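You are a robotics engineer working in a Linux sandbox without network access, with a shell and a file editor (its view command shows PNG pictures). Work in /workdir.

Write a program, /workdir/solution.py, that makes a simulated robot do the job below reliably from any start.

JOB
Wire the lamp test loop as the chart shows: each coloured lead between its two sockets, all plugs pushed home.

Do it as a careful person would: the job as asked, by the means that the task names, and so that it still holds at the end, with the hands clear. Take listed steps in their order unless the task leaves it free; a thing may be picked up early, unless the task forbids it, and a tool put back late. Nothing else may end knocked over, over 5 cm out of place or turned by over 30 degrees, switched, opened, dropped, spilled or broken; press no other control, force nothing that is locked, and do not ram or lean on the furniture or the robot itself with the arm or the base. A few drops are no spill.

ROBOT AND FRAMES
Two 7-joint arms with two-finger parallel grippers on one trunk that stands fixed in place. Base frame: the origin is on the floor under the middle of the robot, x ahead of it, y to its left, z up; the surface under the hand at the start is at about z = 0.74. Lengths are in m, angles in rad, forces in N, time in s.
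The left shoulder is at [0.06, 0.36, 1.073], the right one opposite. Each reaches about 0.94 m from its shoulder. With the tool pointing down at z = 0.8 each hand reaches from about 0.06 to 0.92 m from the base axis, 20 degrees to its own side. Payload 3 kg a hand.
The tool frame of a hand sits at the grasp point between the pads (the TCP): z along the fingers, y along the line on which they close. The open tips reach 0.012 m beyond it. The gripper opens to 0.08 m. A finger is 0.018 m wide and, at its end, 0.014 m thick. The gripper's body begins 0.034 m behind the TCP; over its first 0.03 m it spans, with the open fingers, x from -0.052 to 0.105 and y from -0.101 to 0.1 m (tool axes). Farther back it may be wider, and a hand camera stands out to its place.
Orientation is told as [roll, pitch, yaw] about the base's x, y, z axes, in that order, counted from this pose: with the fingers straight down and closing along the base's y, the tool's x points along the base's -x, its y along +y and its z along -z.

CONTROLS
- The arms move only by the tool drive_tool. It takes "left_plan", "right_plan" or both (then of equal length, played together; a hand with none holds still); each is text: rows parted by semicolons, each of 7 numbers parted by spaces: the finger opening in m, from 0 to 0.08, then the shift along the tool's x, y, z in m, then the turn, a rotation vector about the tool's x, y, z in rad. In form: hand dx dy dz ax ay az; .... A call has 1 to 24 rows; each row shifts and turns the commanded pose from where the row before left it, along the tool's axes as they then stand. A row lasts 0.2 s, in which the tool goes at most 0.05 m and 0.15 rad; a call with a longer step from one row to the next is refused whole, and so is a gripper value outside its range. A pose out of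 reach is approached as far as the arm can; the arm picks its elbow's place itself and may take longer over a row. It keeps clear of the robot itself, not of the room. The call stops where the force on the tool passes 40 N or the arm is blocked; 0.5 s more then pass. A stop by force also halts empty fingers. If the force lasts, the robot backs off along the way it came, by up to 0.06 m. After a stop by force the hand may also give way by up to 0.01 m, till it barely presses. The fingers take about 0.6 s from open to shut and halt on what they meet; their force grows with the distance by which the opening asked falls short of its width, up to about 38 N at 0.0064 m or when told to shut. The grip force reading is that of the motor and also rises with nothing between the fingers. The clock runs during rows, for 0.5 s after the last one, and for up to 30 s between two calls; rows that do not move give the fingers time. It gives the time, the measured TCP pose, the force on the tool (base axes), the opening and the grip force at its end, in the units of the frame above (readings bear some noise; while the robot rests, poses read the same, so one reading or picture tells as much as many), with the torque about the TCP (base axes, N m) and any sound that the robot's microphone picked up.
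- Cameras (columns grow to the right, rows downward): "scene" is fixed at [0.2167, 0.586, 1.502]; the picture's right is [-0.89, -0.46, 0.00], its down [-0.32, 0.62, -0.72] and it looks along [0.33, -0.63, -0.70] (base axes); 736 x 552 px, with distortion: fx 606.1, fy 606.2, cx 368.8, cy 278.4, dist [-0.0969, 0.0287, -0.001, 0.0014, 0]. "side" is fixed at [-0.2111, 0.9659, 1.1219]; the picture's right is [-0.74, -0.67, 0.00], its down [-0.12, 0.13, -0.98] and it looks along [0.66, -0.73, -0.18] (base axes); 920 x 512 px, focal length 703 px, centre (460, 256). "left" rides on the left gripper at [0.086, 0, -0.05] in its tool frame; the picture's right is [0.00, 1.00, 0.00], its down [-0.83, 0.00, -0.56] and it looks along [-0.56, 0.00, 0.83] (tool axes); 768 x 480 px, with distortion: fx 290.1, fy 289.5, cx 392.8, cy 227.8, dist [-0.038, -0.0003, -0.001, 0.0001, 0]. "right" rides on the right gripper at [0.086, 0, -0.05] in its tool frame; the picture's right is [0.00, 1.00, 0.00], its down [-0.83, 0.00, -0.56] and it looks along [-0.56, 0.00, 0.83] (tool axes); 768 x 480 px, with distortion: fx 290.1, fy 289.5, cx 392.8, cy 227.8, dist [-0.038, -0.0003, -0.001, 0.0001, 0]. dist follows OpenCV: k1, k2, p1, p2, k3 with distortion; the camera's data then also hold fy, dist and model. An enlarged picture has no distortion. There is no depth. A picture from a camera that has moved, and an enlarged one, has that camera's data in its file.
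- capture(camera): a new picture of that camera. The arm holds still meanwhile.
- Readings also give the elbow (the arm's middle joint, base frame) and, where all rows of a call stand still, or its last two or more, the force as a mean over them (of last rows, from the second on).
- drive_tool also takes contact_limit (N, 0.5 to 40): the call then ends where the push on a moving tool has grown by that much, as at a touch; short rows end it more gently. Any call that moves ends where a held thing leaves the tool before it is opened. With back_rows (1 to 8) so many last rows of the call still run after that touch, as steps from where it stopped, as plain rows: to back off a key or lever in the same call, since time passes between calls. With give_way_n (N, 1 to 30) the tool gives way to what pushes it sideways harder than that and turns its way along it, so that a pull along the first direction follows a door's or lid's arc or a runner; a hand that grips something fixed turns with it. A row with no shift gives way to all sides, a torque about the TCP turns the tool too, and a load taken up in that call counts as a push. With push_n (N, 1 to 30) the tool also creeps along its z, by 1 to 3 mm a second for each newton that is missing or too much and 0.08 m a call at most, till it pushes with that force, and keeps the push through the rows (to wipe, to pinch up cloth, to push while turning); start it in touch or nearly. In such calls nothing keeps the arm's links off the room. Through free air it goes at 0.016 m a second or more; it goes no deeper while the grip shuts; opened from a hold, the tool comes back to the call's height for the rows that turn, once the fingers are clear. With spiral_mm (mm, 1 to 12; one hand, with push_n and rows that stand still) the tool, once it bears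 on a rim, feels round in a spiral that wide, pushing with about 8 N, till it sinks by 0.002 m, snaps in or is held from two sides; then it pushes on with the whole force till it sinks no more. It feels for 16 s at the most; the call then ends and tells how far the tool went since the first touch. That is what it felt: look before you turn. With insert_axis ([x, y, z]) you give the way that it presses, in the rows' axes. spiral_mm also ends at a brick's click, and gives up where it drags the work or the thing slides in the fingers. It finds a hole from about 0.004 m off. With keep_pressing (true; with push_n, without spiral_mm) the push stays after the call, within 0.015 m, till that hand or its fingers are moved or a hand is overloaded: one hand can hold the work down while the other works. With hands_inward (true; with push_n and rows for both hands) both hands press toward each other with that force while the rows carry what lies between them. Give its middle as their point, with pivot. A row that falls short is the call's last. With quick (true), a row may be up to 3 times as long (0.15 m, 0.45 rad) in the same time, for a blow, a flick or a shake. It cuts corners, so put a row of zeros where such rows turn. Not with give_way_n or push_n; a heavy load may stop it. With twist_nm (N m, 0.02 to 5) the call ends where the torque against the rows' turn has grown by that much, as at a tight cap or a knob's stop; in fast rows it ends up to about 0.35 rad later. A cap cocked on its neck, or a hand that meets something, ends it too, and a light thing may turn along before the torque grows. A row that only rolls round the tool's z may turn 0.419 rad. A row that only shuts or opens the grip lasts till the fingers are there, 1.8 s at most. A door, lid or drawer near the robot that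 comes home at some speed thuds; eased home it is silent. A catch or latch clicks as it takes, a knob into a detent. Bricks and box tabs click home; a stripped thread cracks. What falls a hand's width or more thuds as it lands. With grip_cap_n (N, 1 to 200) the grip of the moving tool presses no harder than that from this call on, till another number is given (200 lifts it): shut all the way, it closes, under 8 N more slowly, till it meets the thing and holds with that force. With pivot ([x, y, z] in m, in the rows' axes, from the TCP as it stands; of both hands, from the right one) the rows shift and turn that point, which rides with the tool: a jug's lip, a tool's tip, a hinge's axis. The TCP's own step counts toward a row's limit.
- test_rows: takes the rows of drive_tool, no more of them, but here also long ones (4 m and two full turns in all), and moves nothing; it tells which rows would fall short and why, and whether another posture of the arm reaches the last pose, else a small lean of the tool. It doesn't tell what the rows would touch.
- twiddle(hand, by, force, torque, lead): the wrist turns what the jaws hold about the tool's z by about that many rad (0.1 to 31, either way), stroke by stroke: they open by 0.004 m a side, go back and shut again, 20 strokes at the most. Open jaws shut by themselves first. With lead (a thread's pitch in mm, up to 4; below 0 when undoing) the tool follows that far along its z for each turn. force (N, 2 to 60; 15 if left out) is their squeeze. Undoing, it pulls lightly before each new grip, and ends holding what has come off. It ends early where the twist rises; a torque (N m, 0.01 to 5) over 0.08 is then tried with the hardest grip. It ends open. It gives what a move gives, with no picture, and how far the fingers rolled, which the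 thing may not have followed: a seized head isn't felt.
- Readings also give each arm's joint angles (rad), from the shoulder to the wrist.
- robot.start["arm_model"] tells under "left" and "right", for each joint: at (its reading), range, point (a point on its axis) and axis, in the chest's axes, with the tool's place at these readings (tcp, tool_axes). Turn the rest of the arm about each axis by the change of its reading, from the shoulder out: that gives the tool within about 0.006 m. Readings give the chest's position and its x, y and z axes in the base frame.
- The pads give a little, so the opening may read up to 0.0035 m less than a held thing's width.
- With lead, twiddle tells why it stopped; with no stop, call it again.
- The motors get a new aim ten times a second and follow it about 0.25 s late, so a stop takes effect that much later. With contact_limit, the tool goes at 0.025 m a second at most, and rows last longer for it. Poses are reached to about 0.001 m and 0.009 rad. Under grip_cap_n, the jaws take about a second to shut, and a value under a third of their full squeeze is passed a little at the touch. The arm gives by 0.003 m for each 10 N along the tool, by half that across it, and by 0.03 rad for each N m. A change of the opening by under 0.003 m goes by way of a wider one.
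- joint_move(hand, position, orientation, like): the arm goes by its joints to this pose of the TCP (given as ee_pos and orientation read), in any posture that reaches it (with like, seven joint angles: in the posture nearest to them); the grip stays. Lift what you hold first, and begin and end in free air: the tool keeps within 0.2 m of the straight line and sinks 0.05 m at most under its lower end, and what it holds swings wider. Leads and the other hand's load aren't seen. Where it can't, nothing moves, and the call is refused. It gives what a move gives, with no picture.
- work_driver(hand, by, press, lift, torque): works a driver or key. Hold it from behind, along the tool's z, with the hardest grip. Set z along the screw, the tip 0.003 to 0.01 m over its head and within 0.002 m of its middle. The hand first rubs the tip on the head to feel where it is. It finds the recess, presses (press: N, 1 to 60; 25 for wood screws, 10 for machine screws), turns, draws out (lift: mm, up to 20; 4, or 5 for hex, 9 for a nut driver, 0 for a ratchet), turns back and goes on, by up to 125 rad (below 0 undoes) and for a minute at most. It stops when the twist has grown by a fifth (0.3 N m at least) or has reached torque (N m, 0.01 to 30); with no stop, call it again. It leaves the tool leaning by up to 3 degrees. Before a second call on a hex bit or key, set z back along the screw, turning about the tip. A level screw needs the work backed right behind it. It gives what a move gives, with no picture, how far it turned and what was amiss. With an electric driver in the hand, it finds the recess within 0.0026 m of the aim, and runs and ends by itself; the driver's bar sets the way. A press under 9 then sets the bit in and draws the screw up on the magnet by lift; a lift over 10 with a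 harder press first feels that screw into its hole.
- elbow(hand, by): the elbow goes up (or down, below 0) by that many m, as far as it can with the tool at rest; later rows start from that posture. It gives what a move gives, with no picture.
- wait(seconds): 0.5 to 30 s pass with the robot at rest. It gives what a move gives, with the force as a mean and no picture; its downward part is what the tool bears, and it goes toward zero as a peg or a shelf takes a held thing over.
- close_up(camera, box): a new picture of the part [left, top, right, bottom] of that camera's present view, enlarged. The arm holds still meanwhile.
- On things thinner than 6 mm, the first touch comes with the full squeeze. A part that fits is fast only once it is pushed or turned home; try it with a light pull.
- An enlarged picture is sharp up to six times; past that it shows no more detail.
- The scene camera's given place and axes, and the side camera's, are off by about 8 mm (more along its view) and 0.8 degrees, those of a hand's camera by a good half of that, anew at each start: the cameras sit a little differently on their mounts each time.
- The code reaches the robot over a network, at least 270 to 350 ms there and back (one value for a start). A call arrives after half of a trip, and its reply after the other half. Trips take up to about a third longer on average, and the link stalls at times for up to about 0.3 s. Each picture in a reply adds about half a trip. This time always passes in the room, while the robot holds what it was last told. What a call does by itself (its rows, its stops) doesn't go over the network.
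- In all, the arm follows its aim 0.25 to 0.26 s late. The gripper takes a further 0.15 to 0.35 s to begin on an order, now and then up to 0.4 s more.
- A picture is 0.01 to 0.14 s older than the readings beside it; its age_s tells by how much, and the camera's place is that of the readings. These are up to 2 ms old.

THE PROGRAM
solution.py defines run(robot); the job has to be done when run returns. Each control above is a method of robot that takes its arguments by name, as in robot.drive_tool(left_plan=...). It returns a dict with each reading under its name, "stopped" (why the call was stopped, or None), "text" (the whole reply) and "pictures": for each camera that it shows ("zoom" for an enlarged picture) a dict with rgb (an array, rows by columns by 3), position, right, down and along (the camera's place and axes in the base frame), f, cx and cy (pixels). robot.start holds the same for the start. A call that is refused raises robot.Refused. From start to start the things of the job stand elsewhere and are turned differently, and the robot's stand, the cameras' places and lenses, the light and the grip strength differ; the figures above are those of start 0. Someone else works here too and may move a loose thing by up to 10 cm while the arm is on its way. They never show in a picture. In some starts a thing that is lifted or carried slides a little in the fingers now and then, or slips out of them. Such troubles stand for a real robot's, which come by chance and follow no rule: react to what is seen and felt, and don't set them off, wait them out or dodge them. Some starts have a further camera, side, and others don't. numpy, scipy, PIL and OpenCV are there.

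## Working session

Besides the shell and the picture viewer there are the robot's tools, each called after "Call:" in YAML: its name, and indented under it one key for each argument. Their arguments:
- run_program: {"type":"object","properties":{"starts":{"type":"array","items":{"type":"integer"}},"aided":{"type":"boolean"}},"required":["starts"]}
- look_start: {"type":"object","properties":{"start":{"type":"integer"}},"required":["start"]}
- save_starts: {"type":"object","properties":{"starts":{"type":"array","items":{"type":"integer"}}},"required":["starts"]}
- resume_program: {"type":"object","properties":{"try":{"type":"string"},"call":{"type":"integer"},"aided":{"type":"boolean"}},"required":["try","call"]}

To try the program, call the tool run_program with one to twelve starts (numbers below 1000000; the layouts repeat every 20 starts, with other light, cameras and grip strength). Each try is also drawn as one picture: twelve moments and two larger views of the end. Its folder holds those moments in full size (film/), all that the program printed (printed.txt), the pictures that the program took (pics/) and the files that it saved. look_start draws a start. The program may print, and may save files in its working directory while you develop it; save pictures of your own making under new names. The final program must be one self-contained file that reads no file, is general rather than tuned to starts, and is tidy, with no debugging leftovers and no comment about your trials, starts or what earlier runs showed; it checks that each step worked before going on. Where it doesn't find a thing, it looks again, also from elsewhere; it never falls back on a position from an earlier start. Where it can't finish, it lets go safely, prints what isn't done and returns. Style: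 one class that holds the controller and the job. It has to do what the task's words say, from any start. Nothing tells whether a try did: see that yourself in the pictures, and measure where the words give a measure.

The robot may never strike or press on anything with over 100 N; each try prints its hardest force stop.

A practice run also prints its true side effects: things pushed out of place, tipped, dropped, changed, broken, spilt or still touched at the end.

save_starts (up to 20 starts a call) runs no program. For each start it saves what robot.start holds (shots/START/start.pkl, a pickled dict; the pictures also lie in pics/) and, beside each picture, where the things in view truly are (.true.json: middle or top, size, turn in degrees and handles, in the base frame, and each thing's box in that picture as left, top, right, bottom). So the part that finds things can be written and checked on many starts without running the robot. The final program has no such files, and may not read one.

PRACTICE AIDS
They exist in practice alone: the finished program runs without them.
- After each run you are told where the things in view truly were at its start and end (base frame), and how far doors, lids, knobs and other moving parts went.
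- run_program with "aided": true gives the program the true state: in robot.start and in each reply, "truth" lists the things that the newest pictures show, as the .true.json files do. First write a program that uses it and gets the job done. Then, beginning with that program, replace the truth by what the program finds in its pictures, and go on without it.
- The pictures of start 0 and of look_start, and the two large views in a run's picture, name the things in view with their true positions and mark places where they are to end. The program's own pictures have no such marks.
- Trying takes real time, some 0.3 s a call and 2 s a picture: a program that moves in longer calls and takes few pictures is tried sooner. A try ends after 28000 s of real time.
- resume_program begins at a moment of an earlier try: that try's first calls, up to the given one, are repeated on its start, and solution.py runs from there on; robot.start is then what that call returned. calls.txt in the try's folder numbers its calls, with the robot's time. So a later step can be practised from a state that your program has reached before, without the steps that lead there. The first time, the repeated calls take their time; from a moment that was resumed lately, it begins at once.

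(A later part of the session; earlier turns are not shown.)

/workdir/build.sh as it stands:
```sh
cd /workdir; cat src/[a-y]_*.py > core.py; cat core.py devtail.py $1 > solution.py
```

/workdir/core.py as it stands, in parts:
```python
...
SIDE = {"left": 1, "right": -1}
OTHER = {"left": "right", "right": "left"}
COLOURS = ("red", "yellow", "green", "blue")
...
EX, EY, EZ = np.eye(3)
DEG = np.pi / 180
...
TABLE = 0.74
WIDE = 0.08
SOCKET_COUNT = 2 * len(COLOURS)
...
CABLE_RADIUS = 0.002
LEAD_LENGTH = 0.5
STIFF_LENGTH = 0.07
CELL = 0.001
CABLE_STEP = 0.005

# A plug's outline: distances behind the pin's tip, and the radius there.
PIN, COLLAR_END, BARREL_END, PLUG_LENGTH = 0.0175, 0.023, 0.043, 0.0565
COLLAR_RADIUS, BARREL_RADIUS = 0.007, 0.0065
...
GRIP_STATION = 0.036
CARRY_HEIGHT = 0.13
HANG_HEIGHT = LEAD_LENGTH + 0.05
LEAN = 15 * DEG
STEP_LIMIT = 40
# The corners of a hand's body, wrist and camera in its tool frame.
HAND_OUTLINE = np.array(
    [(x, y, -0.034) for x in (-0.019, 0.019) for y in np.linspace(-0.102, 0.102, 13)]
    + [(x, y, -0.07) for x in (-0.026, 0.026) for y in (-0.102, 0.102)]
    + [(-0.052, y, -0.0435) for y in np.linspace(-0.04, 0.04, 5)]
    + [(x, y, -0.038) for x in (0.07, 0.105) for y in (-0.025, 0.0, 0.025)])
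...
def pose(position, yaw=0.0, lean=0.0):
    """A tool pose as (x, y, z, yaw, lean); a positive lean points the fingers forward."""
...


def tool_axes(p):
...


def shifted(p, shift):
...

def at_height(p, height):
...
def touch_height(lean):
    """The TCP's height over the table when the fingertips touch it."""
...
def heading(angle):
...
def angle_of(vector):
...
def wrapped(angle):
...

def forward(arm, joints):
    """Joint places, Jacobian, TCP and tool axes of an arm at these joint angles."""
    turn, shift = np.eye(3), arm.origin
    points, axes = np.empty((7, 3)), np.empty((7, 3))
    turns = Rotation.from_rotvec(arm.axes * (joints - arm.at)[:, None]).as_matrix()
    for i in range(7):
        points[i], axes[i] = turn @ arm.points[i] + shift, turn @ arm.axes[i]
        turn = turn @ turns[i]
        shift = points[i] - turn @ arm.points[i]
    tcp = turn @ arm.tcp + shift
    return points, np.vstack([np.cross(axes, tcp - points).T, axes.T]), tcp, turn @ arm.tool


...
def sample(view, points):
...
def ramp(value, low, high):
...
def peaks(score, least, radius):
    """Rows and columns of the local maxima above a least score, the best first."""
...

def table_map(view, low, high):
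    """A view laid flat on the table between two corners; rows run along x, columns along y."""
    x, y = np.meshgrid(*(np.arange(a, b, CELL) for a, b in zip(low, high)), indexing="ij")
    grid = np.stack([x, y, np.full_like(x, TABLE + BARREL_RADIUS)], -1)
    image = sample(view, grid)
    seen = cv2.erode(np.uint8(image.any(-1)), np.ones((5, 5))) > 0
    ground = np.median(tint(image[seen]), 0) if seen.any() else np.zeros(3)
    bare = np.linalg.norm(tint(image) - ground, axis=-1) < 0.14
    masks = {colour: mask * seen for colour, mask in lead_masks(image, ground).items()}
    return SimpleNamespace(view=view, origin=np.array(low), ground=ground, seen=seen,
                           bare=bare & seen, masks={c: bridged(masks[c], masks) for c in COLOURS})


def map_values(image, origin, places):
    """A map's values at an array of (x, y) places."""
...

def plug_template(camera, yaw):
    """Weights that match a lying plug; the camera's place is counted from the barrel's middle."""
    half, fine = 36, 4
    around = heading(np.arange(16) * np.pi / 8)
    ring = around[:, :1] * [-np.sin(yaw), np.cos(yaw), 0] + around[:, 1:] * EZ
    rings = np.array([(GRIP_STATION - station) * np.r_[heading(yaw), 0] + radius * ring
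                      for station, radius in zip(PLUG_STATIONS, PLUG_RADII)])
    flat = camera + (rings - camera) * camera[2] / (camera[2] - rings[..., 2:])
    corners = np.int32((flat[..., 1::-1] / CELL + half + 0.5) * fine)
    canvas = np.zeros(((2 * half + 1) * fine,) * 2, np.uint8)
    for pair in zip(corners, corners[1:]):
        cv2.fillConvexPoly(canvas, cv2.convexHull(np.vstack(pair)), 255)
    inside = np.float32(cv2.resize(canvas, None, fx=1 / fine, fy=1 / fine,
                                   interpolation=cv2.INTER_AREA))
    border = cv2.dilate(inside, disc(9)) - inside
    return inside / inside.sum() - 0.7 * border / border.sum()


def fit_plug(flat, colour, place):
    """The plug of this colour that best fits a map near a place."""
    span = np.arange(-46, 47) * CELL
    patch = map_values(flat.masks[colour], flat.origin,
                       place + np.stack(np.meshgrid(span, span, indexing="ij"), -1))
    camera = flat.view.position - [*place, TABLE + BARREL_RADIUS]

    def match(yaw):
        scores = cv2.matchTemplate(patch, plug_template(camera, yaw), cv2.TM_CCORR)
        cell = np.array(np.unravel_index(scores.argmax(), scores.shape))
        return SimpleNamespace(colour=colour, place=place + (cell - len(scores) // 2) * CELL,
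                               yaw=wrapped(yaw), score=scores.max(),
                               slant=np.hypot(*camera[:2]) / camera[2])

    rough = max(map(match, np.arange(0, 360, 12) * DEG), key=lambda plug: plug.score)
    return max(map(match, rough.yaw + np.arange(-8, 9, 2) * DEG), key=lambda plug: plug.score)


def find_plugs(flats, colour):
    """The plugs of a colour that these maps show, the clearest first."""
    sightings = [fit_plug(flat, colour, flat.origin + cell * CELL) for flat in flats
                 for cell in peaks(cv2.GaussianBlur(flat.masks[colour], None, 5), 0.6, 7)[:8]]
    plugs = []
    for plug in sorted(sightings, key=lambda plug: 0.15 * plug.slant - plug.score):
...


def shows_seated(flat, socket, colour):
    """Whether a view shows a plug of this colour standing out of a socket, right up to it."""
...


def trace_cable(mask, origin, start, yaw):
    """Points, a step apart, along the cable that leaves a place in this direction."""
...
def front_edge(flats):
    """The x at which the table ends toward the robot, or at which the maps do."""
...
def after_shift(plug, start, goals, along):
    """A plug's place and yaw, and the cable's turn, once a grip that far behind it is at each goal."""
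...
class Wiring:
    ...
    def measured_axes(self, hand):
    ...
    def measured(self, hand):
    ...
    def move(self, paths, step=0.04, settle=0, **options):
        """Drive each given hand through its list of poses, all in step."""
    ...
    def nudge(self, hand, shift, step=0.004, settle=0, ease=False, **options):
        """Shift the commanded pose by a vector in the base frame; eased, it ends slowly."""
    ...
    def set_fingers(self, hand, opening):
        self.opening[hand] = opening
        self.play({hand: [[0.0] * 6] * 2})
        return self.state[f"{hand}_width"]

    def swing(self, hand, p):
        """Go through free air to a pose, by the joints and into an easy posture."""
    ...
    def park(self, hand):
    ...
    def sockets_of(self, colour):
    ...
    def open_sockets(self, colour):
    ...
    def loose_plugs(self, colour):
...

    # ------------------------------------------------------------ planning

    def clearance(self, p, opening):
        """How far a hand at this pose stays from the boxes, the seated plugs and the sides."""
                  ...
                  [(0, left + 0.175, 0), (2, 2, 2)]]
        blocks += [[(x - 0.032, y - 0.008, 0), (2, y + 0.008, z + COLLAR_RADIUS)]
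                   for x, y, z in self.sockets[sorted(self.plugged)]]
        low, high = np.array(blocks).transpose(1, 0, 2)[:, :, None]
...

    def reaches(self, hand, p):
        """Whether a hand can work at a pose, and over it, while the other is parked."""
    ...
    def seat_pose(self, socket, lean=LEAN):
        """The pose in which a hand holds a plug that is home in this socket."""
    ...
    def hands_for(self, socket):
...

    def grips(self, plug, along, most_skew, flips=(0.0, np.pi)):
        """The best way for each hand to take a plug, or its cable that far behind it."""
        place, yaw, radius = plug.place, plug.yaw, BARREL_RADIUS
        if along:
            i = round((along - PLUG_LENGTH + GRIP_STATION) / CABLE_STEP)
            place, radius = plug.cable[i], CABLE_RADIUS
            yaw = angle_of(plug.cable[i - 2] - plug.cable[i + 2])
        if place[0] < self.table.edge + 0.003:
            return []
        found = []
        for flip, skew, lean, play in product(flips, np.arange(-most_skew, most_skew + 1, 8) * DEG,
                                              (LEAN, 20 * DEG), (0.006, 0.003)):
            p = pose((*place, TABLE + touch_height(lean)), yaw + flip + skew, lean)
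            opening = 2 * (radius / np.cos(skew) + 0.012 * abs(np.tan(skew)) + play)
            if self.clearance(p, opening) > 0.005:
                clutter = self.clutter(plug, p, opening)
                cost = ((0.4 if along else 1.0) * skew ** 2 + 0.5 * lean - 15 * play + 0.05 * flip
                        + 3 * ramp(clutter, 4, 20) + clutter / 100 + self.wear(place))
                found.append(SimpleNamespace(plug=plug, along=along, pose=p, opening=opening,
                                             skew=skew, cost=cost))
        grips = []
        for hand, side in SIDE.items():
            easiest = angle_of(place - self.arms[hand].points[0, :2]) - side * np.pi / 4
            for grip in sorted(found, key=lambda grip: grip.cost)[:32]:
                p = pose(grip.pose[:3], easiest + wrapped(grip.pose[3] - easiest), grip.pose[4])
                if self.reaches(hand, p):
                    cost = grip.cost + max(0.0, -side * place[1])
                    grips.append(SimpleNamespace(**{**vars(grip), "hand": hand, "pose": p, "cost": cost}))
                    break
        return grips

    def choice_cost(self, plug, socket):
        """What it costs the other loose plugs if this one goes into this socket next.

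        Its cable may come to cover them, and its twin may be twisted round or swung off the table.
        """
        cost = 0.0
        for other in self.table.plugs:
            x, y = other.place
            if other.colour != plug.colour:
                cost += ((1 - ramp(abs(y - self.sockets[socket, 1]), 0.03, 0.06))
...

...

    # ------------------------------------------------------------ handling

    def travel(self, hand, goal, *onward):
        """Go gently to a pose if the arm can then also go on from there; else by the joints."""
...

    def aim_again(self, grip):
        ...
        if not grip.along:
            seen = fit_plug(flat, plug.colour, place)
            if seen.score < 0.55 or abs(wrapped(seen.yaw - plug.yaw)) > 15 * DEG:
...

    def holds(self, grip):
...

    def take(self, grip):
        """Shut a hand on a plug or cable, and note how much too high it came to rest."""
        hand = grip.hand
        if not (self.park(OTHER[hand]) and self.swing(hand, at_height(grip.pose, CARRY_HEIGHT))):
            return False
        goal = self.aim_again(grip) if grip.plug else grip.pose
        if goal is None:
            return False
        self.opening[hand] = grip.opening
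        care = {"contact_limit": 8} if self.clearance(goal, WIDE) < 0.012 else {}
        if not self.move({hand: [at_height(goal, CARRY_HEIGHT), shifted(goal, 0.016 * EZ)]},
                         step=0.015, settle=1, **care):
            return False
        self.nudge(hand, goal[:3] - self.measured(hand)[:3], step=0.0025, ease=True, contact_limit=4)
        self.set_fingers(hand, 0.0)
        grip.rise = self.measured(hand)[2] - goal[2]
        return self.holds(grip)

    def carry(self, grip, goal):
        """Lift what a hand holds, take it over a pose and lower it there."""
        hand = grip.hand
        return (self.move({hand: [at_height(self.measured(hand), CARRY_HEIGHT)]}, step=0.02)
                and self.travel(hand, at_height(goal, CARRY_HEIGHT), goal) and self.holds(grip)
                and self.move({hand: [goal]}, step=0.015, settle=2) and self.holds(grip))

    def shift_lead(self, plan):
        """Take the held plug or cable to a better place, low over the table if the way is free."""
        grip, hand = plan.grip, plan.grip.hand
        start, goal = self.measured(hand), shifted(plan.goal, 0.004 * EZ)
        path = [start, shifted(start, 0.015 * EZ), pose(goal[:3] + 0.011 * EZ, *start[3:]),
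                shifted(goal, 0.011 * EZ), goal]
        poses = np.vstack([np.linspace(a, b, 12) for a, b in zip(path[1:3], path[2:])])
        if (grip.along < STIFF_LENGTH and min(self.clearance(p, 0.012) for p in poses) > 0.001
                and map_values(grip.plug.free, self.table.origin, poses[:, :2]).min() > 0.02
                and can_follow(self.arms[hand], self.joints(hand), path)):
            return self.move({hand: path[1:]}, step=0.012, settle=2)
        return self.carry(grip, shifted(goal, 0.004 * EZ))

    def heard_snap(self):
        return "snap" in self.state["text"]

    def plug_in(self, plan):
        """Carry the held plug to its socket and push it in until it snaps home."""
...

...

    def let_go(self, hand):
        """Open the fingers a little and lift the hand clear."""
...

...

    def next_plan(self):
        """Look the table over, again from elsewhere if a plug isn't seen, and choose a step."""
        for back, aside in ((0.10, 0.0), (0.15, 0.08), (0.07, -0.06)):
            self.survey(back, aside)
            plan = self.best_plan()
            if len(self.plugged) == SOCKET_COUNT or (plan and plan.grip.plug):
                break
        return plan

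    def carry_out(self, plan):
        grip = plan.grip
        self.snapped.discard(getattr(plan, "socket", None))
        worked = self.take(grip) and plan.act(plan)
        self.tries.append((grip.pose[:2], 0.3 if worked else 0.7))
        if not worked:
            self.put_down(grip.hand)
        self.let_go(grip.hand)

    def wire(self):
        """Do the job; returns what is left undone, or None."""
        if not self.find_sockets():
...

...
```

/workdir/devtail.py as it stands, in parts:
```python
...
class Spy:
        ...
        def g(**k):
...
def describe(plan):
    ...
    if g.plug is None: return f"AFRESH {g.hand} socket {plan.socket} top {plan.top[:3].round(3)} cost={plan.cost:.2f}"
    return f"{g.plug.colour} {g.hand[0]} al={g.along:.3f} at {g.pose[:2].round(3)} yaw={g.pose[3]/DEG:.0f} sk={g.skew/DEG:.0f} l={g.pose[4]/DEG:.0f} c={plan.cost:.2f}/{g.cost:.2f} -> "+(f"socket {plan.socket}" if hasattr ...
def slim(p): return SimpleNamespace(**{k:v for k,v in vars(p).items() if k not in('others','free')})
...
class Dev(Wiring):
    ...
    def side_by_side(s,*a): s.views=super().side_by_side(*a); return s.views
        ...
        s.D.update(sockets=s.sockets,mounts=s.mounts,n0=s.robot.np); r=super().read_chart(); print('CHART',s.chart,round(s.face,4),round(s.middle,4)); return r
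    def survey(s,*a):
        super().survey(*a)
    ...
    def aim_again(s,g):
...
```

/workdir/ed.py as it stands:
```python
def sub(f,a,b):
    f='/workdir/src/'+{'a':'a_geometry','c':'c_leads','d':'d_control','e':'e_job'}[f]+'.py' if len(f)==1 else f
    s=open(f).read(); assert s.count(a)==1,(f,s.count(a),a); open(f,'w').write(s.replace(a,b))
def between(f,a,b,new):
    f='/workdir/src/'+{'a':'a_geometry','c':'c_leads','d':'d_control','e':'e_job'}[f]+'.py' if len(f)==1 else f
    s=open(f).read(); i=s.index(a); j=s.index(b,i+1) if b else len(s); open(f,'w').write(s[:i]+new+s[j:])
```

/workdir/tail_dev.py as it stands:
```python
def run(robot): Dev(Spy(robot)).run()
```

```bash
cd /workdir && cp -r src tmp/src_v2 && python3 - <<'E'
from ed import *
sub('a','STEP_LIMIT = 40\n','STEP_LIMIT = 32\n')
sub('a','STIFF_LENGTH = 0.07\n','''STIFF_LENGTH = 0.07
# How high a seated plug's cable runs over the table, by distance from the boxes.
ARCH = ((0.05, 0.13, 0.21), (0.041, 0.019, 0.004))
''')
between('c','def table_map','    image = sample(view, grid)','''def table_map(view, low, high, arched=False):
    """A view laid on the table between two corners; rows run along x, columns along y.

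    Arched, it is laid on the cables that run down from boxes at its far side instead.
    """
    x, y = np.meshgrid(*(np.arange(a, b, CELL) for a, b in zip(low, high)), indexing="ij")
    height = np.interp(high[0] - x, *ARCH) if arched else np.full_like(x, BARREL_RADIUS)
    grid = np.stack([x, y, TABLE + height], -1)
''')
between('c','def plug_template','    """Weights','''def draw_line(image, origin, places, width, value=1.0):
    corners = np.int32(np.round((np.asarray(places) - origin)[:, ::-1] / CELL))
    cv2.polylines(image, [corners], False, value, round(width / CELL))


def draw_plug(image, origin, plug, value=1.0):
    for stations, width in (((0, PLUG_LENGTH), 0.004), ((COLLAR_END, BARREL_END), 0.012)):
        places = plug.place + np.outer(GRIP_STATION - np.array(stations), heading(plug.yaw))
        draw_line(image, origin, places, width, value)


def plug_template(camera, yaw):
''')
sub('c','''def fit_plug(flat, colour, place):
    """The plug of this colour that best fits a map near a place."""
    span = np.arange(-46, 47) * CELL
    patch = map_values(flat.masks[colour], flat.origin,
''','''def mask_without(flat, colour, plugs):
    mask = flat.masks[colour].copy()
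    for plug in plugs:
        draw_plug(mask, flat.origin, plug, 0.0)
    return mask


def fit_plug(flat, colour, place, known=()):
    """The plug of this colour, other than the known ones, that best fits a map near a place."""
    span = np.arange(-46, 47) * CELL
    patch = map_values(mask_without(flat, colour, known), flat.origin,
''')
between('c','def find_plugs','def shows_seated','''def find_plugs(flats, colour, count):
    """Up to so many plugs of a colour that these maps show, the clearest first."""
    plugs = []
    for _ in range(count):
        sightings = []
        for flat in flats:
            blobs = cv2.GaussianBlur(mask_without(flat, colour, plugs), None, 5)
            sightings += [fit_plug(flat, colour, flat.origin + cell * CELL, plugs)
                          for cell in peaks(blobs[:-5], 0.55, 7)[:6]]
        sightings = [plug for plug in sightings if plug.score > 0.64]
        if sightings:
            plugs.append(max(sightings, key=lambda plug: plug.score - 0.1 * plug.slant))
    return plugs


''')
between('e','    def survey','    # ------------------------------------------------------------ planning','''    def twins(self, plug):
        return [other for other in self.loose_plugs(plug.colour) if other is not plug]

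    def survey(self, aside, height):
        """Look down with both hands: check the seated plugs, find the loose ones and their cables."""
        views = self.side_by_side(self.face - 0.085, self.middle + aside, height, 0.0, -21 * DEG)
        low = np.array([self.face - 0.30, self.sockets[-1, 1] - 0.2])
        high = np.array([self.face, self.sockets[0, 1] + 0.18])
        flats = [table_map(view, low, high) for view in views.values()]
        self.plugged = {k for k in self.snapped
                        if any(shows_seated(flat, self.sockets[k], self.chart[k]) for flat in flats)}
        arches = [table_map(view, low, high, arched=True) for view in views.values()]
        on_left = np.arange(low[1], high[1], CELL) > self.middle + aside
        self.table = table = SimpleNamespace(origin=low, masks={}, plugs=[], edge=front_edge(flats))
        for colour in COLOURS:
            count = len(self.open_sockets(colour))
            masks = [flat.masks[colour] for flat in (flats if count else arches)]
            table.masks[colour] = np.where(on_left, *masks)
            for plug in find_plugs(flats, colour, count):
                tail = plug.place - (PLUG_LENGTH - GRIP_STATION) * heading(plug.yaw)
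                plug.cable = trace_cable(table.masks[colour], low, tail, plug.yaw + np.pi)
                table.plugs.append(plug)
        for plug in table.plugs:
            plug.others = self.other_things(plug)
            plug.free = CELL * cv2.distanceTransform(np.uint8(plug.others < 0.4), cv2.DIST_L2, 3)

    def other_things(self, plug):
        """A map of the other leads and of the far end of this plug's own lead."""
        table = self.table
        others = np.max([mask for c, mask in table.masks.items() if c != plug.colour], 0)
        for other in table.plugs:
            if other is not plug:
                draw_plug(others, table.origin, other)
                draw_line(others, table.origin, other.cable[:30], 0.003)
        for k in self.plugged:
            length = 0.15 if self.chart[k] == plug.colour else 0.07
            draw_line(others, table.origin, self.sockets[k, :2] - [[0, 0], [length, 0]], 0.003)
        return others

''')
sub('e','''        blocks += [[(x - 0.032, y - 0.008, 0), (2, y + 0.008, z + COLLAR_RADIUS)]
                   for x, y, z in self.sockets[sorted(self.plugged)]]''','''        blocks += [[(x - length, y - radius, 0), (2, y + radius, z + radius)]
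                   for x, y, z in self.sockets[sorted(self.plugged)]
                   for length, radius in ((0.03, COLLAR_RADIUS), (0.038, CABLE_RADIUS))]''')
between('e','    def grips','    # ------------------------------------------------------------ handling','''    def grips(self, plug, along, most_skew, flips=(0.0, np.pi)):
        """The best way for each hand to take a plug, or its cable that far behind it.

        Where something lies beside a plug, the fingers may come down ahead of it or behind it
        and slide in from there.
        """
        place, yaw, radius, entries = plug.place, plug.yaw, BARREL_RADIUS, (0.0, 0.03, -0.03, 0.05)
        if along:
            i = round((along - PLUG_LENGTH + GRIP_STATION) / CABLE_STEP)
            if i + 2 >= len(plug.cable):
                return []
            place, radius, entries = plug.cable[i], CABLE_RADIUS, (0.0,)
            yaw = angle_of(plug.cable[i - 2] - plug.cable[i + 2])
        if place[0] < self.table.edge + 0.003:
            return []
        found, wear = [], self.wear(place)
        for flip, skew, lean, play, entry in product(
                flips, np.arange(-most_skew, most_skew + 1, 8) * DEG, (LEAN, 20 * DEG),
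                (0.006, 0.003), entries):
            if entry and (abs(skew) > 10 * DEG or lean > LEAN):
                continue
            p = pose((*place, TABLE + touch_height(lean)), yaw + flip + skew, lean)
            slide = np.r_[entry * heading(yaw), 0.0]
            opening = 2 * (radius / np.cos(skew) + 0.012 * abs(np.tan(skew)) + play)
            if min(self.clearance(q, opening) for q in (p, shifted(p, slide))) > 0.005:
                clutter = self.clutter(plug, shifted(p, slide), opening)
                cost = ((0.4 if along else 1.0) * skew ** 2 + 0.5 * lean - 15 * play + 0.05 * flip
                        + 3 * ramp(clutter, 4, 20) + clutter / 100 + wear
                        + 1.8 * bool(entry) + 8 * abs(entry))
                found.append(SimpleNamespace(plug=plug, along=along, pose=p, opening=opening,
                                             skew=skew, slide=slide, cost=cost))
        grips = []
        for hand, side in SIDE.items():
            easiest = angle_of(place - self.arms[hand].points[0, :2]) - side * np.pi / 4
            for grip in sorted(found, key=lambda grip: grip.cost)[:32]:
                p = pose(grip.pose[:3], easiest + wrapped(grip.pose[3] - easiest), grip.pose[4])
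                if self.reaches(hand, p):
                    cost = grip.cost + max(0.0, -side * place[1])
                    grips.append(SimpleNamespace(**{**vars(grip), "hand": hand, "pose": p, "cost": cost}))
                    break
        return grips

    def choice_cost(self, plug, socket):
        """What it costs the other loose plugs if this one goes into this socket next.

        Its cable may sweep over them or come to lie on them, and its twin may be twisted round.
        """
        cost, lane = 0.0, self.sockets[socket, 1]
        for other in self.table.plugs:
            x, y = other.place
            covered = 1 - ramp(abs(y - lane), 0.05, 0.11)
            if other.colour != plug.colour:
                swept = (y - lane) * (y - plug.place[1]) < 0 and self.face - x > 0.11
                cost += 0.2 * covered + 0.5 * swept
            elif other is not plug:
                is_left = (plug.place - other.place) @ heading(plug.yaw + np.pi / 2) > 0
                cost += covered + 0.3 * (is_left != (socket == self.sockets_of(plug.colour)[0]))
        return cost

    def turn_cost(self, plug):
        """The cost of taking this plug before a twin that lies nearer to the table's edge."""
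        return sum((3.4 - 3 * ramp(twin.place[0] - self.table.edge, 0.04, 0.10))
                   * ramp(plug.place[0] - twin.place[0], -0.01, 0.03) for twin in self.twins(plug))

    def resting_cost(self, plug, places, yaws, doubt):
        """How badly a plug would lie at each of these places for being plugged in from there."""
        table = self.table
        outline = (HAND_OUTLINE @ tool_axes(pose(EZ, 0.0, LEAN)).T)[:, :2]
        room = (heading(-yaws) @ outline.T).max(1)
        free = np.min([map_values(plug.free, table.origin, places + aside * heading(yaws + np.pi / 2))
                       for aside in (-0.018, 0.018)], 0)
        stretch = np.min([
            np.maximum(np.linalg.norm(places - self.arms[hand].points[0, :2], axis=1) - 0.75,
                       -0.13 - SIDE[hand] * places[:, 1])
            for socket in self.open_sockets(plug.colour) for hand in self.hands_for(socket) or SIDE], 0)
        shortfalls = (places[:, 0] + room + 0.01 + doubt - self.face, 0.018 + doubt - free,
                      table.edge + 0.05 + 2 * doubt - places[:, 0],
                      np.abs(places[:, 1] - self.middle) - 0.32)
        return np.maximum(shortfalls, 0).sum(0) / 0.02 + 0.7 * ramp(stretch, 0.0, 0.03)

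    def cheapest_goal(self, grip, places, yaws, costs, allowed=lambda goal: True):
        """The cheapest of these poses on the table that the gripping hand can take, and its cost."""
        for i in np.argsort(costs)[:100]:
            goal = pose((*places[i], TABLE + touch_height(grip.pose[4]) + 0.004), yaws[i], grip.pose[4])
            if self.clearance(goal, 0.03) > 0.008 and allowed(goal) and self.reaches(grip.hand, goal):
                return goal, costs[i]
        return None, np.inf

    def resting_pose(self, grip):
        """A free place to lay a held plug, turned as its cable likes to lie, and that place's cost."""
        plug = grip.plug
        places = np.array(list(product(self.face - np.arange(0.08, 0.16, 0.015),
                                       self.middle + np.arange(-0.32, 0.32, 0.01))))
        seated = self.sockets[sorted(self.plugged.intersection(self.sockets_of(plug.colour)))]
        far_end = [*seated, *(twin.place for twin in self.twins(plug)), plug.place][0]
        aside = places[:, 1] - far_end[1]
        costs = (self.resting_cost(plug, places, 2.2 * aside, 0.015)
                 + 15 * np.maximum(0, np.abs(np.abs(aside) - 0.22) - 0.1))
        return self.cheapest_goal(grip, places, 2.2 * aside, costs)

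    def carrying_plans(self, plug):
        """The ways to take a plug to one of its sockets, or else toward the hand that reaches it."""
        for grip in self.grips(plug, 0.0, 40, flips=[0.0]):
            cost = (grip.cost + 2.5 * ramp(abs(grip.skew) / DEG, 24, 40)
                    + 0.3 * max(0.0, abs(grip.pose[3]) - np.pi))
            sockets = [k for k in self.open_sockets(plug.colour) if grip.hand in self.hands_for(k)]
            for k in sockets:
                harm = self.choice_cost(plug, k) + max(0.0, -SIDE[grip.hand] * self.sockets[k, 1])
                yield SimpleNamespace(act=self.plug_in, grip=grip, socket=k, cost=cost + 0.4 * harm)
            if not sockets:
                goal, rest = self.resting_pose(grip)
                yield SimpleNamespace(act=self.hand_over, grip=grip, goal=goal, cost=1.3 + cost + rest)

    def sliding_plan(self, grip):
        """The best short slide over the table that lets this grip's plug be taken."""
        plug, start, table = grip.plug, grip.pose[:2], self.table
        ways, bearings = np.array(list(product(np.arange(0.03, 0.101, 0.01),
                                               np.arange(0, 360, 15) * DEG))).T
        goals = start + ways[:, None] * heading(bearings)
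        places, yaws, turns = after_shift(plug, start, goals, grip.along)
        free = map_values(plug.free, table.origin, np.linspace(start, goals, 10)[3:]).min(0)
        costs = (self.resting_cost(plug, places, yaws, 0.005 + 0.1 * grip.along) + 4 * ways
                 + 0.8 * (1 - ramp(free, 0.004, 0.018))
                 + 30 * np.maximum(0, table.edge + 0.04 - goals[:, 0]))
        goal, cost = self.cheapest_goal(
            grip, goals, grip.pose[3] - grip.skew + turns, costs,
            lambda goal: all(self.clearance(p, 0.012) > 0.001 for p in slide_path(grip.pose, goal)))
        return SimpleNamespace(act=self.slide, grip=grip, goal=goal,
                               cost=1.2 + 4 * grip.along + grip.cost + cost)

    def hanging_plan(self, grip):
        """The best way to lift a loose lead clear by this grip and lay it out along the table."""
        plug = grip.plug
        ahead = angle_of(plug.place - grip.pose[:2])
        span = max(grip.along, LEAD_LENGTH + 0.03 - grip.along)
        xs, ys, yaws = np.array(list(product(self.face - np.array([0.14, 0.16]),
                                             self.middle + np.arange(-0.3, 0.3, 0.02),
                                             np.array([-3, -1, 1, 3]) * np.pi / 2))).T
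        goals = np.c_[xs, ys]
        costs = (self.resting_cost(plug, goals + grip.along * heading(yaws), yaws, 0.015) / 3
                 + 30 * np.maximum(0, np.abs(ys + span * np.sin(yaws) - self.middle) - 0.3))

        def top(goal):
            return at_height(shifted(goal, [*span * heading(goal[3] - grip.pose[3] + ahead), 0]),
                             span + 0.07)

        goal, cost = self.cheapest_goal(grip, goals, grip.pose[3] + yaws - ahead, costs,
                                        lambda goal: self.reaches(grip.hand, top(goal)))
        return SimpleNamespace(act=self.hang_and_lay, grip=grip, goal=goal,
                               top=None if goal is None else top(goal),
                               cost=2.4 + 3 * abs(grip.along - 0.2) + grip.cost + cost)

    def drawing_plans(self, socket):
        """The ways to draw a plug from this socket and lay its lead out afresh."""
        seat = self.seat_pose(socket)
        for hand, aside in product(self.hands_for(socket), (-0.25, -0.18, 0.18, 0.25)):
            top = at_height(shifted(seat, [-0.05, aside, 0]), HANG_HEIGHT)
            if abs(top[1] - self.middle) < 0.36 and self.reaches(hand, top):
                grip = SimpleNamespace(plug=None, along=0.0, pose=seat, opening=0.025, hand=hand,
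                                       slide=np.zeros(3))
                landing = np.array([self.face - 0.14, seat[1] + 0.7 * aside])
                around = landing + np.mgrid[-0.04:0.04:CELL, -0.05:0.05:CELL].T
                crowd = sum(map_values(mask, self.table.origin, around).mean()
                            for colour, mask in self.table.masks.items() if colour != self.chart[socket])
                cost = 2.3 + 0.5 * (socket in self.plugged) + 3 * self.wear(seat[:2]) + 2 * crowd
                yield SimpleNamespace(act=self.lay_afresh, grip=grip, socket=socket, top=top, cost=cost)

    def lead_plan(self, colour):
        """The best way to bring one lead a step further."""
        plugs = self.loose_plugs(colour)
        plans = [plan for plug in plugs for plan in self.carrying_plans(plug)]
        if len(plugs) < 2:
            plans += [plan for socket in self.snapped.intersection(self.sockets_of(colour))
                      for plan in self.drawing_plans(socket)]

        def total(plan):
            return plan.cost + (self.turn_cost(plan.grip.plug) if plan.grip.plug else 0.0)

        for along, plug in product((0.0, *np.arange(0.035, 0.28, 0.015)), plugs):
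            if any(total(plan) < 1.35 + 4 * along for plan in plans):
                break
            for grip in self.grips(plug, along, 64 if along else 48):
                plans.append(self.sliding_plan(grip))
                if along > 0.12 and len(self.open_sockets(colour)) == 2:
                    plans.append(self.hanging_plan(grip))
        return min((plan for plan in plans if np.isfinite(plan.cost)), key=total, default=None)

    def delay(self, colour):
        """How well a lead can wait.

        First come those begun, then those that could be pushed off the table, and then the
        ones closest to the boxes, which more cables would make hardest to get at.
        """
        gaps = [self.face - plug.place[0] for plug in self.loose_plugs(colour)]
        if len(gaps) < 2:
            return 0.0
        return 1.5 + (2.5 + 25 * min(gaps)) * (1 - ramp(max(gaps), 0.12, 0.16))

    def best_plan(self):
        plans = {colour: self.lead_plan(colour) for colour in COLOURS if self.open_sockets(colour)}
        costs = {colour: plan.cost + self.delay(colour) for colour, plan in plans.items() if plan}
        return plans[min(costs, key=costs.get)] if costs else None

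''')
sub('e','seen = fit_plug(flat, plug.colour, place)','seen = fit_plug(flat, plug.colour, place, self.twins(plug))')
between('e','    def take','    def carry(','''    def take(self, grip):
        """Shut a hand on a plug or cable, and note how much too high it came to rest."""
        hand = grip.hand
        if not (self.park(OTHER[hand]) and self.swing(hand, at_height(grip.pose, CARRY_HEIGHT))):
            return False
        goal = self.aim_again(grip) if grip.plug else grip.pose
        if goal is None:
            return False
        self.opening[hand] = grip.opening
        entry = shifted(goal, grip.slide)
        care = {"contact_limit": 8} if self.clearance(entry, WIDE) < 0.012 else {}
        if not self.move({hand: [at_height(entry, CARRY_HEIGHT), shifted(entry, 0.016 * EZ)]},
                         step=0.015, settle=1, **care):
            return False
        if grip.slide.any() and not self.move({hand: [shifted(p, 0.003 * EZ) for p in (entry, goal)]},
                                              step=0.003, settle=1, contact_limit=5):
            return False
        self.nudge(hand, goal[:3] + 0.0005 * EZ - self.measured(hand)[:3], step=0.0025, ease=True,
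                   contact_limit=4)
        self.set_fingers(hand, 0.0)
        grip.rise = self.measured(hand)[2] - goal[2]
        return self.holds(grip)

''')
between('e','    def carry(','    def heard_snap','''    def carry(self, grip, goal):
        """Lift what a hand holds, take it over a pose and lower it there."""
        hand = grip.hand
        return (self.move({hand: [at_height(self.measured(hand), CARRY_HEIGHT)]}, step=0.02)
                and self.travel(hand, at_height(goal, CARRY_HEIGHT), goal) and self.holds(grip)
                and self.move({hand: [goal]}, step=0.015, settle=2) and self.holds(grip))

    def hand_over(self, plan):
        return self.carry(plan.grip, shifted(plan.goal, 0.004 * EZ))

    def slide(self, plan):
        hand = plan.grip.hand
        return self.move({hand: slide_path(self.measured(hand), plan.goal)}, settle=1, contact_limit=4)

    def hang_and_lay(self, plan):
        """Lift the held cable till both plugs hang free, then lower it while drawing it along."""
        hand, low = plan.grip.hand, shifted(plan.goal, 0.012 * EZ)
        high = at_height(self.measured(hand), plan.top[2] - TABLE)
        return (self.move({hand: [shifted(high, (plan.top[0] - high[0]) * EX)]}, contact_limit=5)
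                and self.travel(hand, plan.top, low)
                and self.move({hand: [plan.top]}, settle=8)
                and self.move({hand: [low]}, step=0.015, settle=1))

''')
between('e','    def plug_in','    def let_go','''    def push_home(self, hand, seat):
        way = seat[0] + 0.008 - self.measured(hand)[0]
        self.nudge(hand, way * EX, step=0.001, contact_limit=20)
        return self.heard_snap()

    def insert(self, hand, seat):
        """Push the held plug into the socket ahead; True once it is heard to snap home."""
        self.nudge(hand, (PIN + 0.014) * EX, step=0.002, contact_limit=6)
        if not self.heard_snap() and self.measured(hand)[0] < seat[0] - 0.010:
            axis = (EX @ self.measured_axes(hand)).tolist()
            self.play({hand: np.zeros((4, 6))}, push_n=18, spiral_mm=5, insert_axis=axis)
        if self.heard_snap():
            return True
        if self.measured(hand)[0] < seat[0] - 0.010:
            return False
        if self.push_home(hand, seat):
            return True
        # The pin is partly in but jams: let the hole straighten the plug, and grip it anew.
        self.set_fingers(hand, 0.018)
        self.move({hand: [pose((self.measured(hand)[0] - 0.002, *seat[1:3]), *seat[3:])]}, settle=2)
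        self.set_fingers(hand, 0.0)
        return self.push_home(hand, seat)

    def plug_in(self, plan):
        """Carry the held plug to its socket and push it home."""
        hand = plan.grip.hand
        seat = shifted(self.seat_pose(plan.socket, plan.grip.pose[4]), plan.grip.rise * EZ)
        before = shifted(seat, -(PIN + 0.012) * EX)
        if not self.carry(plan.grip, shifted(before, -0.02 * EX)):
            return False
        self.nudge(hand, before[:3] - self.measured(hand)[:3], step=0.01, settle=2)
        self.nudge(hand, (seat[:3] - self.measured(hand)[:3]) * [0, 1, 1])
        if self.insert(hand, seat):
            self.snapped.add(plan.socket)
            return True
        self.nudge(hand, -0.04 * EX)
        return False

    def lay_afresh(self, plan):
        """Draw the held plug, lift its lead till a loose end hangs free, lay it down and plug in.

        An end that isn't on the table is lifted from beyond the edge, lest it catch there.
        """
        hand, colour = plan.grip.hand, self.chart[plan.socket]
        self.nudge(hand, -0.04 * EX, step=0.003)
        self.snapped.discard(plan.socket)
        self.plugged.discard(plan.socket)
        if len(self.open_sockets(colour)) == 2:
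            low = at_height(self.measured(hand), CARRY_HEIGHT)
            path = [low, plan.top]
            if not any(plug.place[0] > self.table.edge for plug in self.loose_plugs(colour)):
                path.insert(1, shifted(plan.top, [self.table.edge - plan.top[0], 0, 0.05]))
            self.move({hand: path}, settle=5, contact_limit=5)
            self.move({hand: [low]}, step=0.015)
        return self.holds(plan.grip) and self.plug_in(plan)

    def put_down(self, hand, grip=None):
        """Lay what a hand may still hold in the air on the table, away from boxes and edge."""
        here = self.measured(hand)
        rest = touch_height(here[4]) + 0.008
        if self.opening[hand] or self.state[f"{hand}_width"] < 0.0005 or here[2] < TABLE + rest + 0.015:
            return
        goal = self.resting_pose(grip)[0] if grip and grip.plug and not grip.along else None
        if goal is None or not self.carry(grip, at_height(goal, rest)):
            over = self.measured(hand)
            over[0] = np.clip(over[0], self.table.edge + 0.08, self.face - 0.125)
            self.move({hand: [over, at_height(over, rest)]}, contact_limit=8)

''')
between('e','    def next_plan','    def wire','''    def next_plan(self):
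        """Look the table over, again from elsewhere if a plug isn't seen, and choose a step."""
        seated = self.plugged
        for aside, height in ((0.0, 0.235), (0.08, 0.27), (-0.06, 0.25)):
            self.survey(aside, height)
            plan = self.best_plan()
            all_seen = len(self.plugged) + len(self.table.plugs) == SOCKET_COUNT
            if seated <= self.plugged and (all_seen or (plan and plan.grip.plug)):
                break
        return plan

    def carry_out(self, plan):
        grip = plan.grip
        worked = self.take(grip) and plan.act(plan)
        self.tries.append((grip.pose[:2], 0.3 if worked else 0.7))
        if not worked:
            self.put_down(grip.hand, grip)
        self.let_go(grip.hand)

''')
sub('a','def forward(','''def slide_path(start, goal):
    """Poses that take a hand just clear of the table to a goal, turning it only once it is there."""
    lifted, over = shifted(start, 0.012 * EZ), shifted(goal, 0.008 * EZ)
    unturned = pose(over[:3], *start[3:])
    return [*np.linspace(lifted, unturned, 6), *np.linspace(unturned, over, 6)[1:], goal]


def forward(''')
sub('d','''        self.opening[hand] = opening
        self.play({hand: [[0.0] * 6] * 2})
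        return self.state[f"{hand}_width"]''','''        self.opening[hand] = opening
        for _ in range(2):
            if self.play({hand: np.zeros((2, 6))}):
                break''')
sub('devtail.py','''sk={g.skew/DEG:.0f} l=''','''sk={g.skew/DEG:.0f} en={g.slide[:2]@heading(g.plug.yaw):.2f} {plan.act.__name__} l=''')
E
bash build.sh tail_dev.py; python3 off.py 9/30 0 5 15 17 14/21 0 14/22 0 6 7 11 12 24 14/24 0 14/25 0 7 8 14/27 0 6 | sed 's/ l=15//; s/ en=0.00//'
```

```text
9/30 0 face 0.785 plugs 8 unseen set()Traceback (most recent call last):
  File "/workdir/off.py", line 18, in <module>
    if w.open_sockets(c): print(f'   +{w.delay(c):.2f}',describe(min(w.lead_plans(c),key=lambda p:p.cost,default=None)))
                                                                     ^^^^^^^^^^^^
AttributeError: 'Wiring' object has no attribute 'lead_plans'. Did you mean: 'lead_plan'?
```

```bash
cd /workdir && ls && cat off.py && wc -l src/*.py && cat build.sh
```

```text
base.py
build.sh
core.py
devtail.py
ed.py
last.sh
lg.sh
lib.py
mkresume.py
mont.py
off.py
pics
runs
shots
show.py
solution.py
src
start0
steps.py
t1.py
t2.py
t3.py
t4.py
t5.py
t6.py
t7.py
t8.py
t9.py
tail_collect.py
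tail_dev.py
tail_x.py
tmp
vis.py
why.py
# off.py run/start step ... : offline survey + plans
import sys,time
from solution import *
from lib import *
class R: pass
def offline(r,i):
    D=pickle.load(open(rundir(r)+'/log.pkl','rb')); st=D['steps'][i]
    rb=R(); rb.start=D.get('start') or pickle.load(open(f'shots/{int(r.split("/")[1])%20}/start.pkl','rb'))
    w=Wiring(rb); S=w.sockets=D['sockets']; w.face=S[:,0].min(); w.middle=S[:,1].mean(); w.chart=['red','yellow','red','green','blue','green','yellow','blue']
    w.snapped=set(st.get('snapped',st['plugged'])); w.tries=st.get('tries',[]); w.mounts=D['mounts']
    w.views={h:heavy(v,r) for h,v in st['views'].items()}; w.side_by_side=lambda *a: w.views
    w.survey(0,0); return w
if __name__=='__main__':
  for k in sys.argv[1:]:
    if '/' in k: r=k; continue
    w=offline(r,int(k)); t=time.time(); print(r,k,'face',round(w.face,3),'plugs',len(w.table.plugs),'unseen',w.snapped-w.plugged)
    for c in COLOURS:
        if w.open_sockets(c): print(f'   +{w.delay(c):.2f}',describe(min(w.lead_plans(c),key=lambda p:p.cost,default=None)))
    print('   t',round(time.time()-t,1))
  335 src/a_geometry.py
  176 src/c_leads.py
  182 src/d_control.py
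  503 src/e_job.py
 1196 total
cd /workdir; cat src/[a-y]_*.py > core.py; cat core.py devtail.py $1 > solution.py
```

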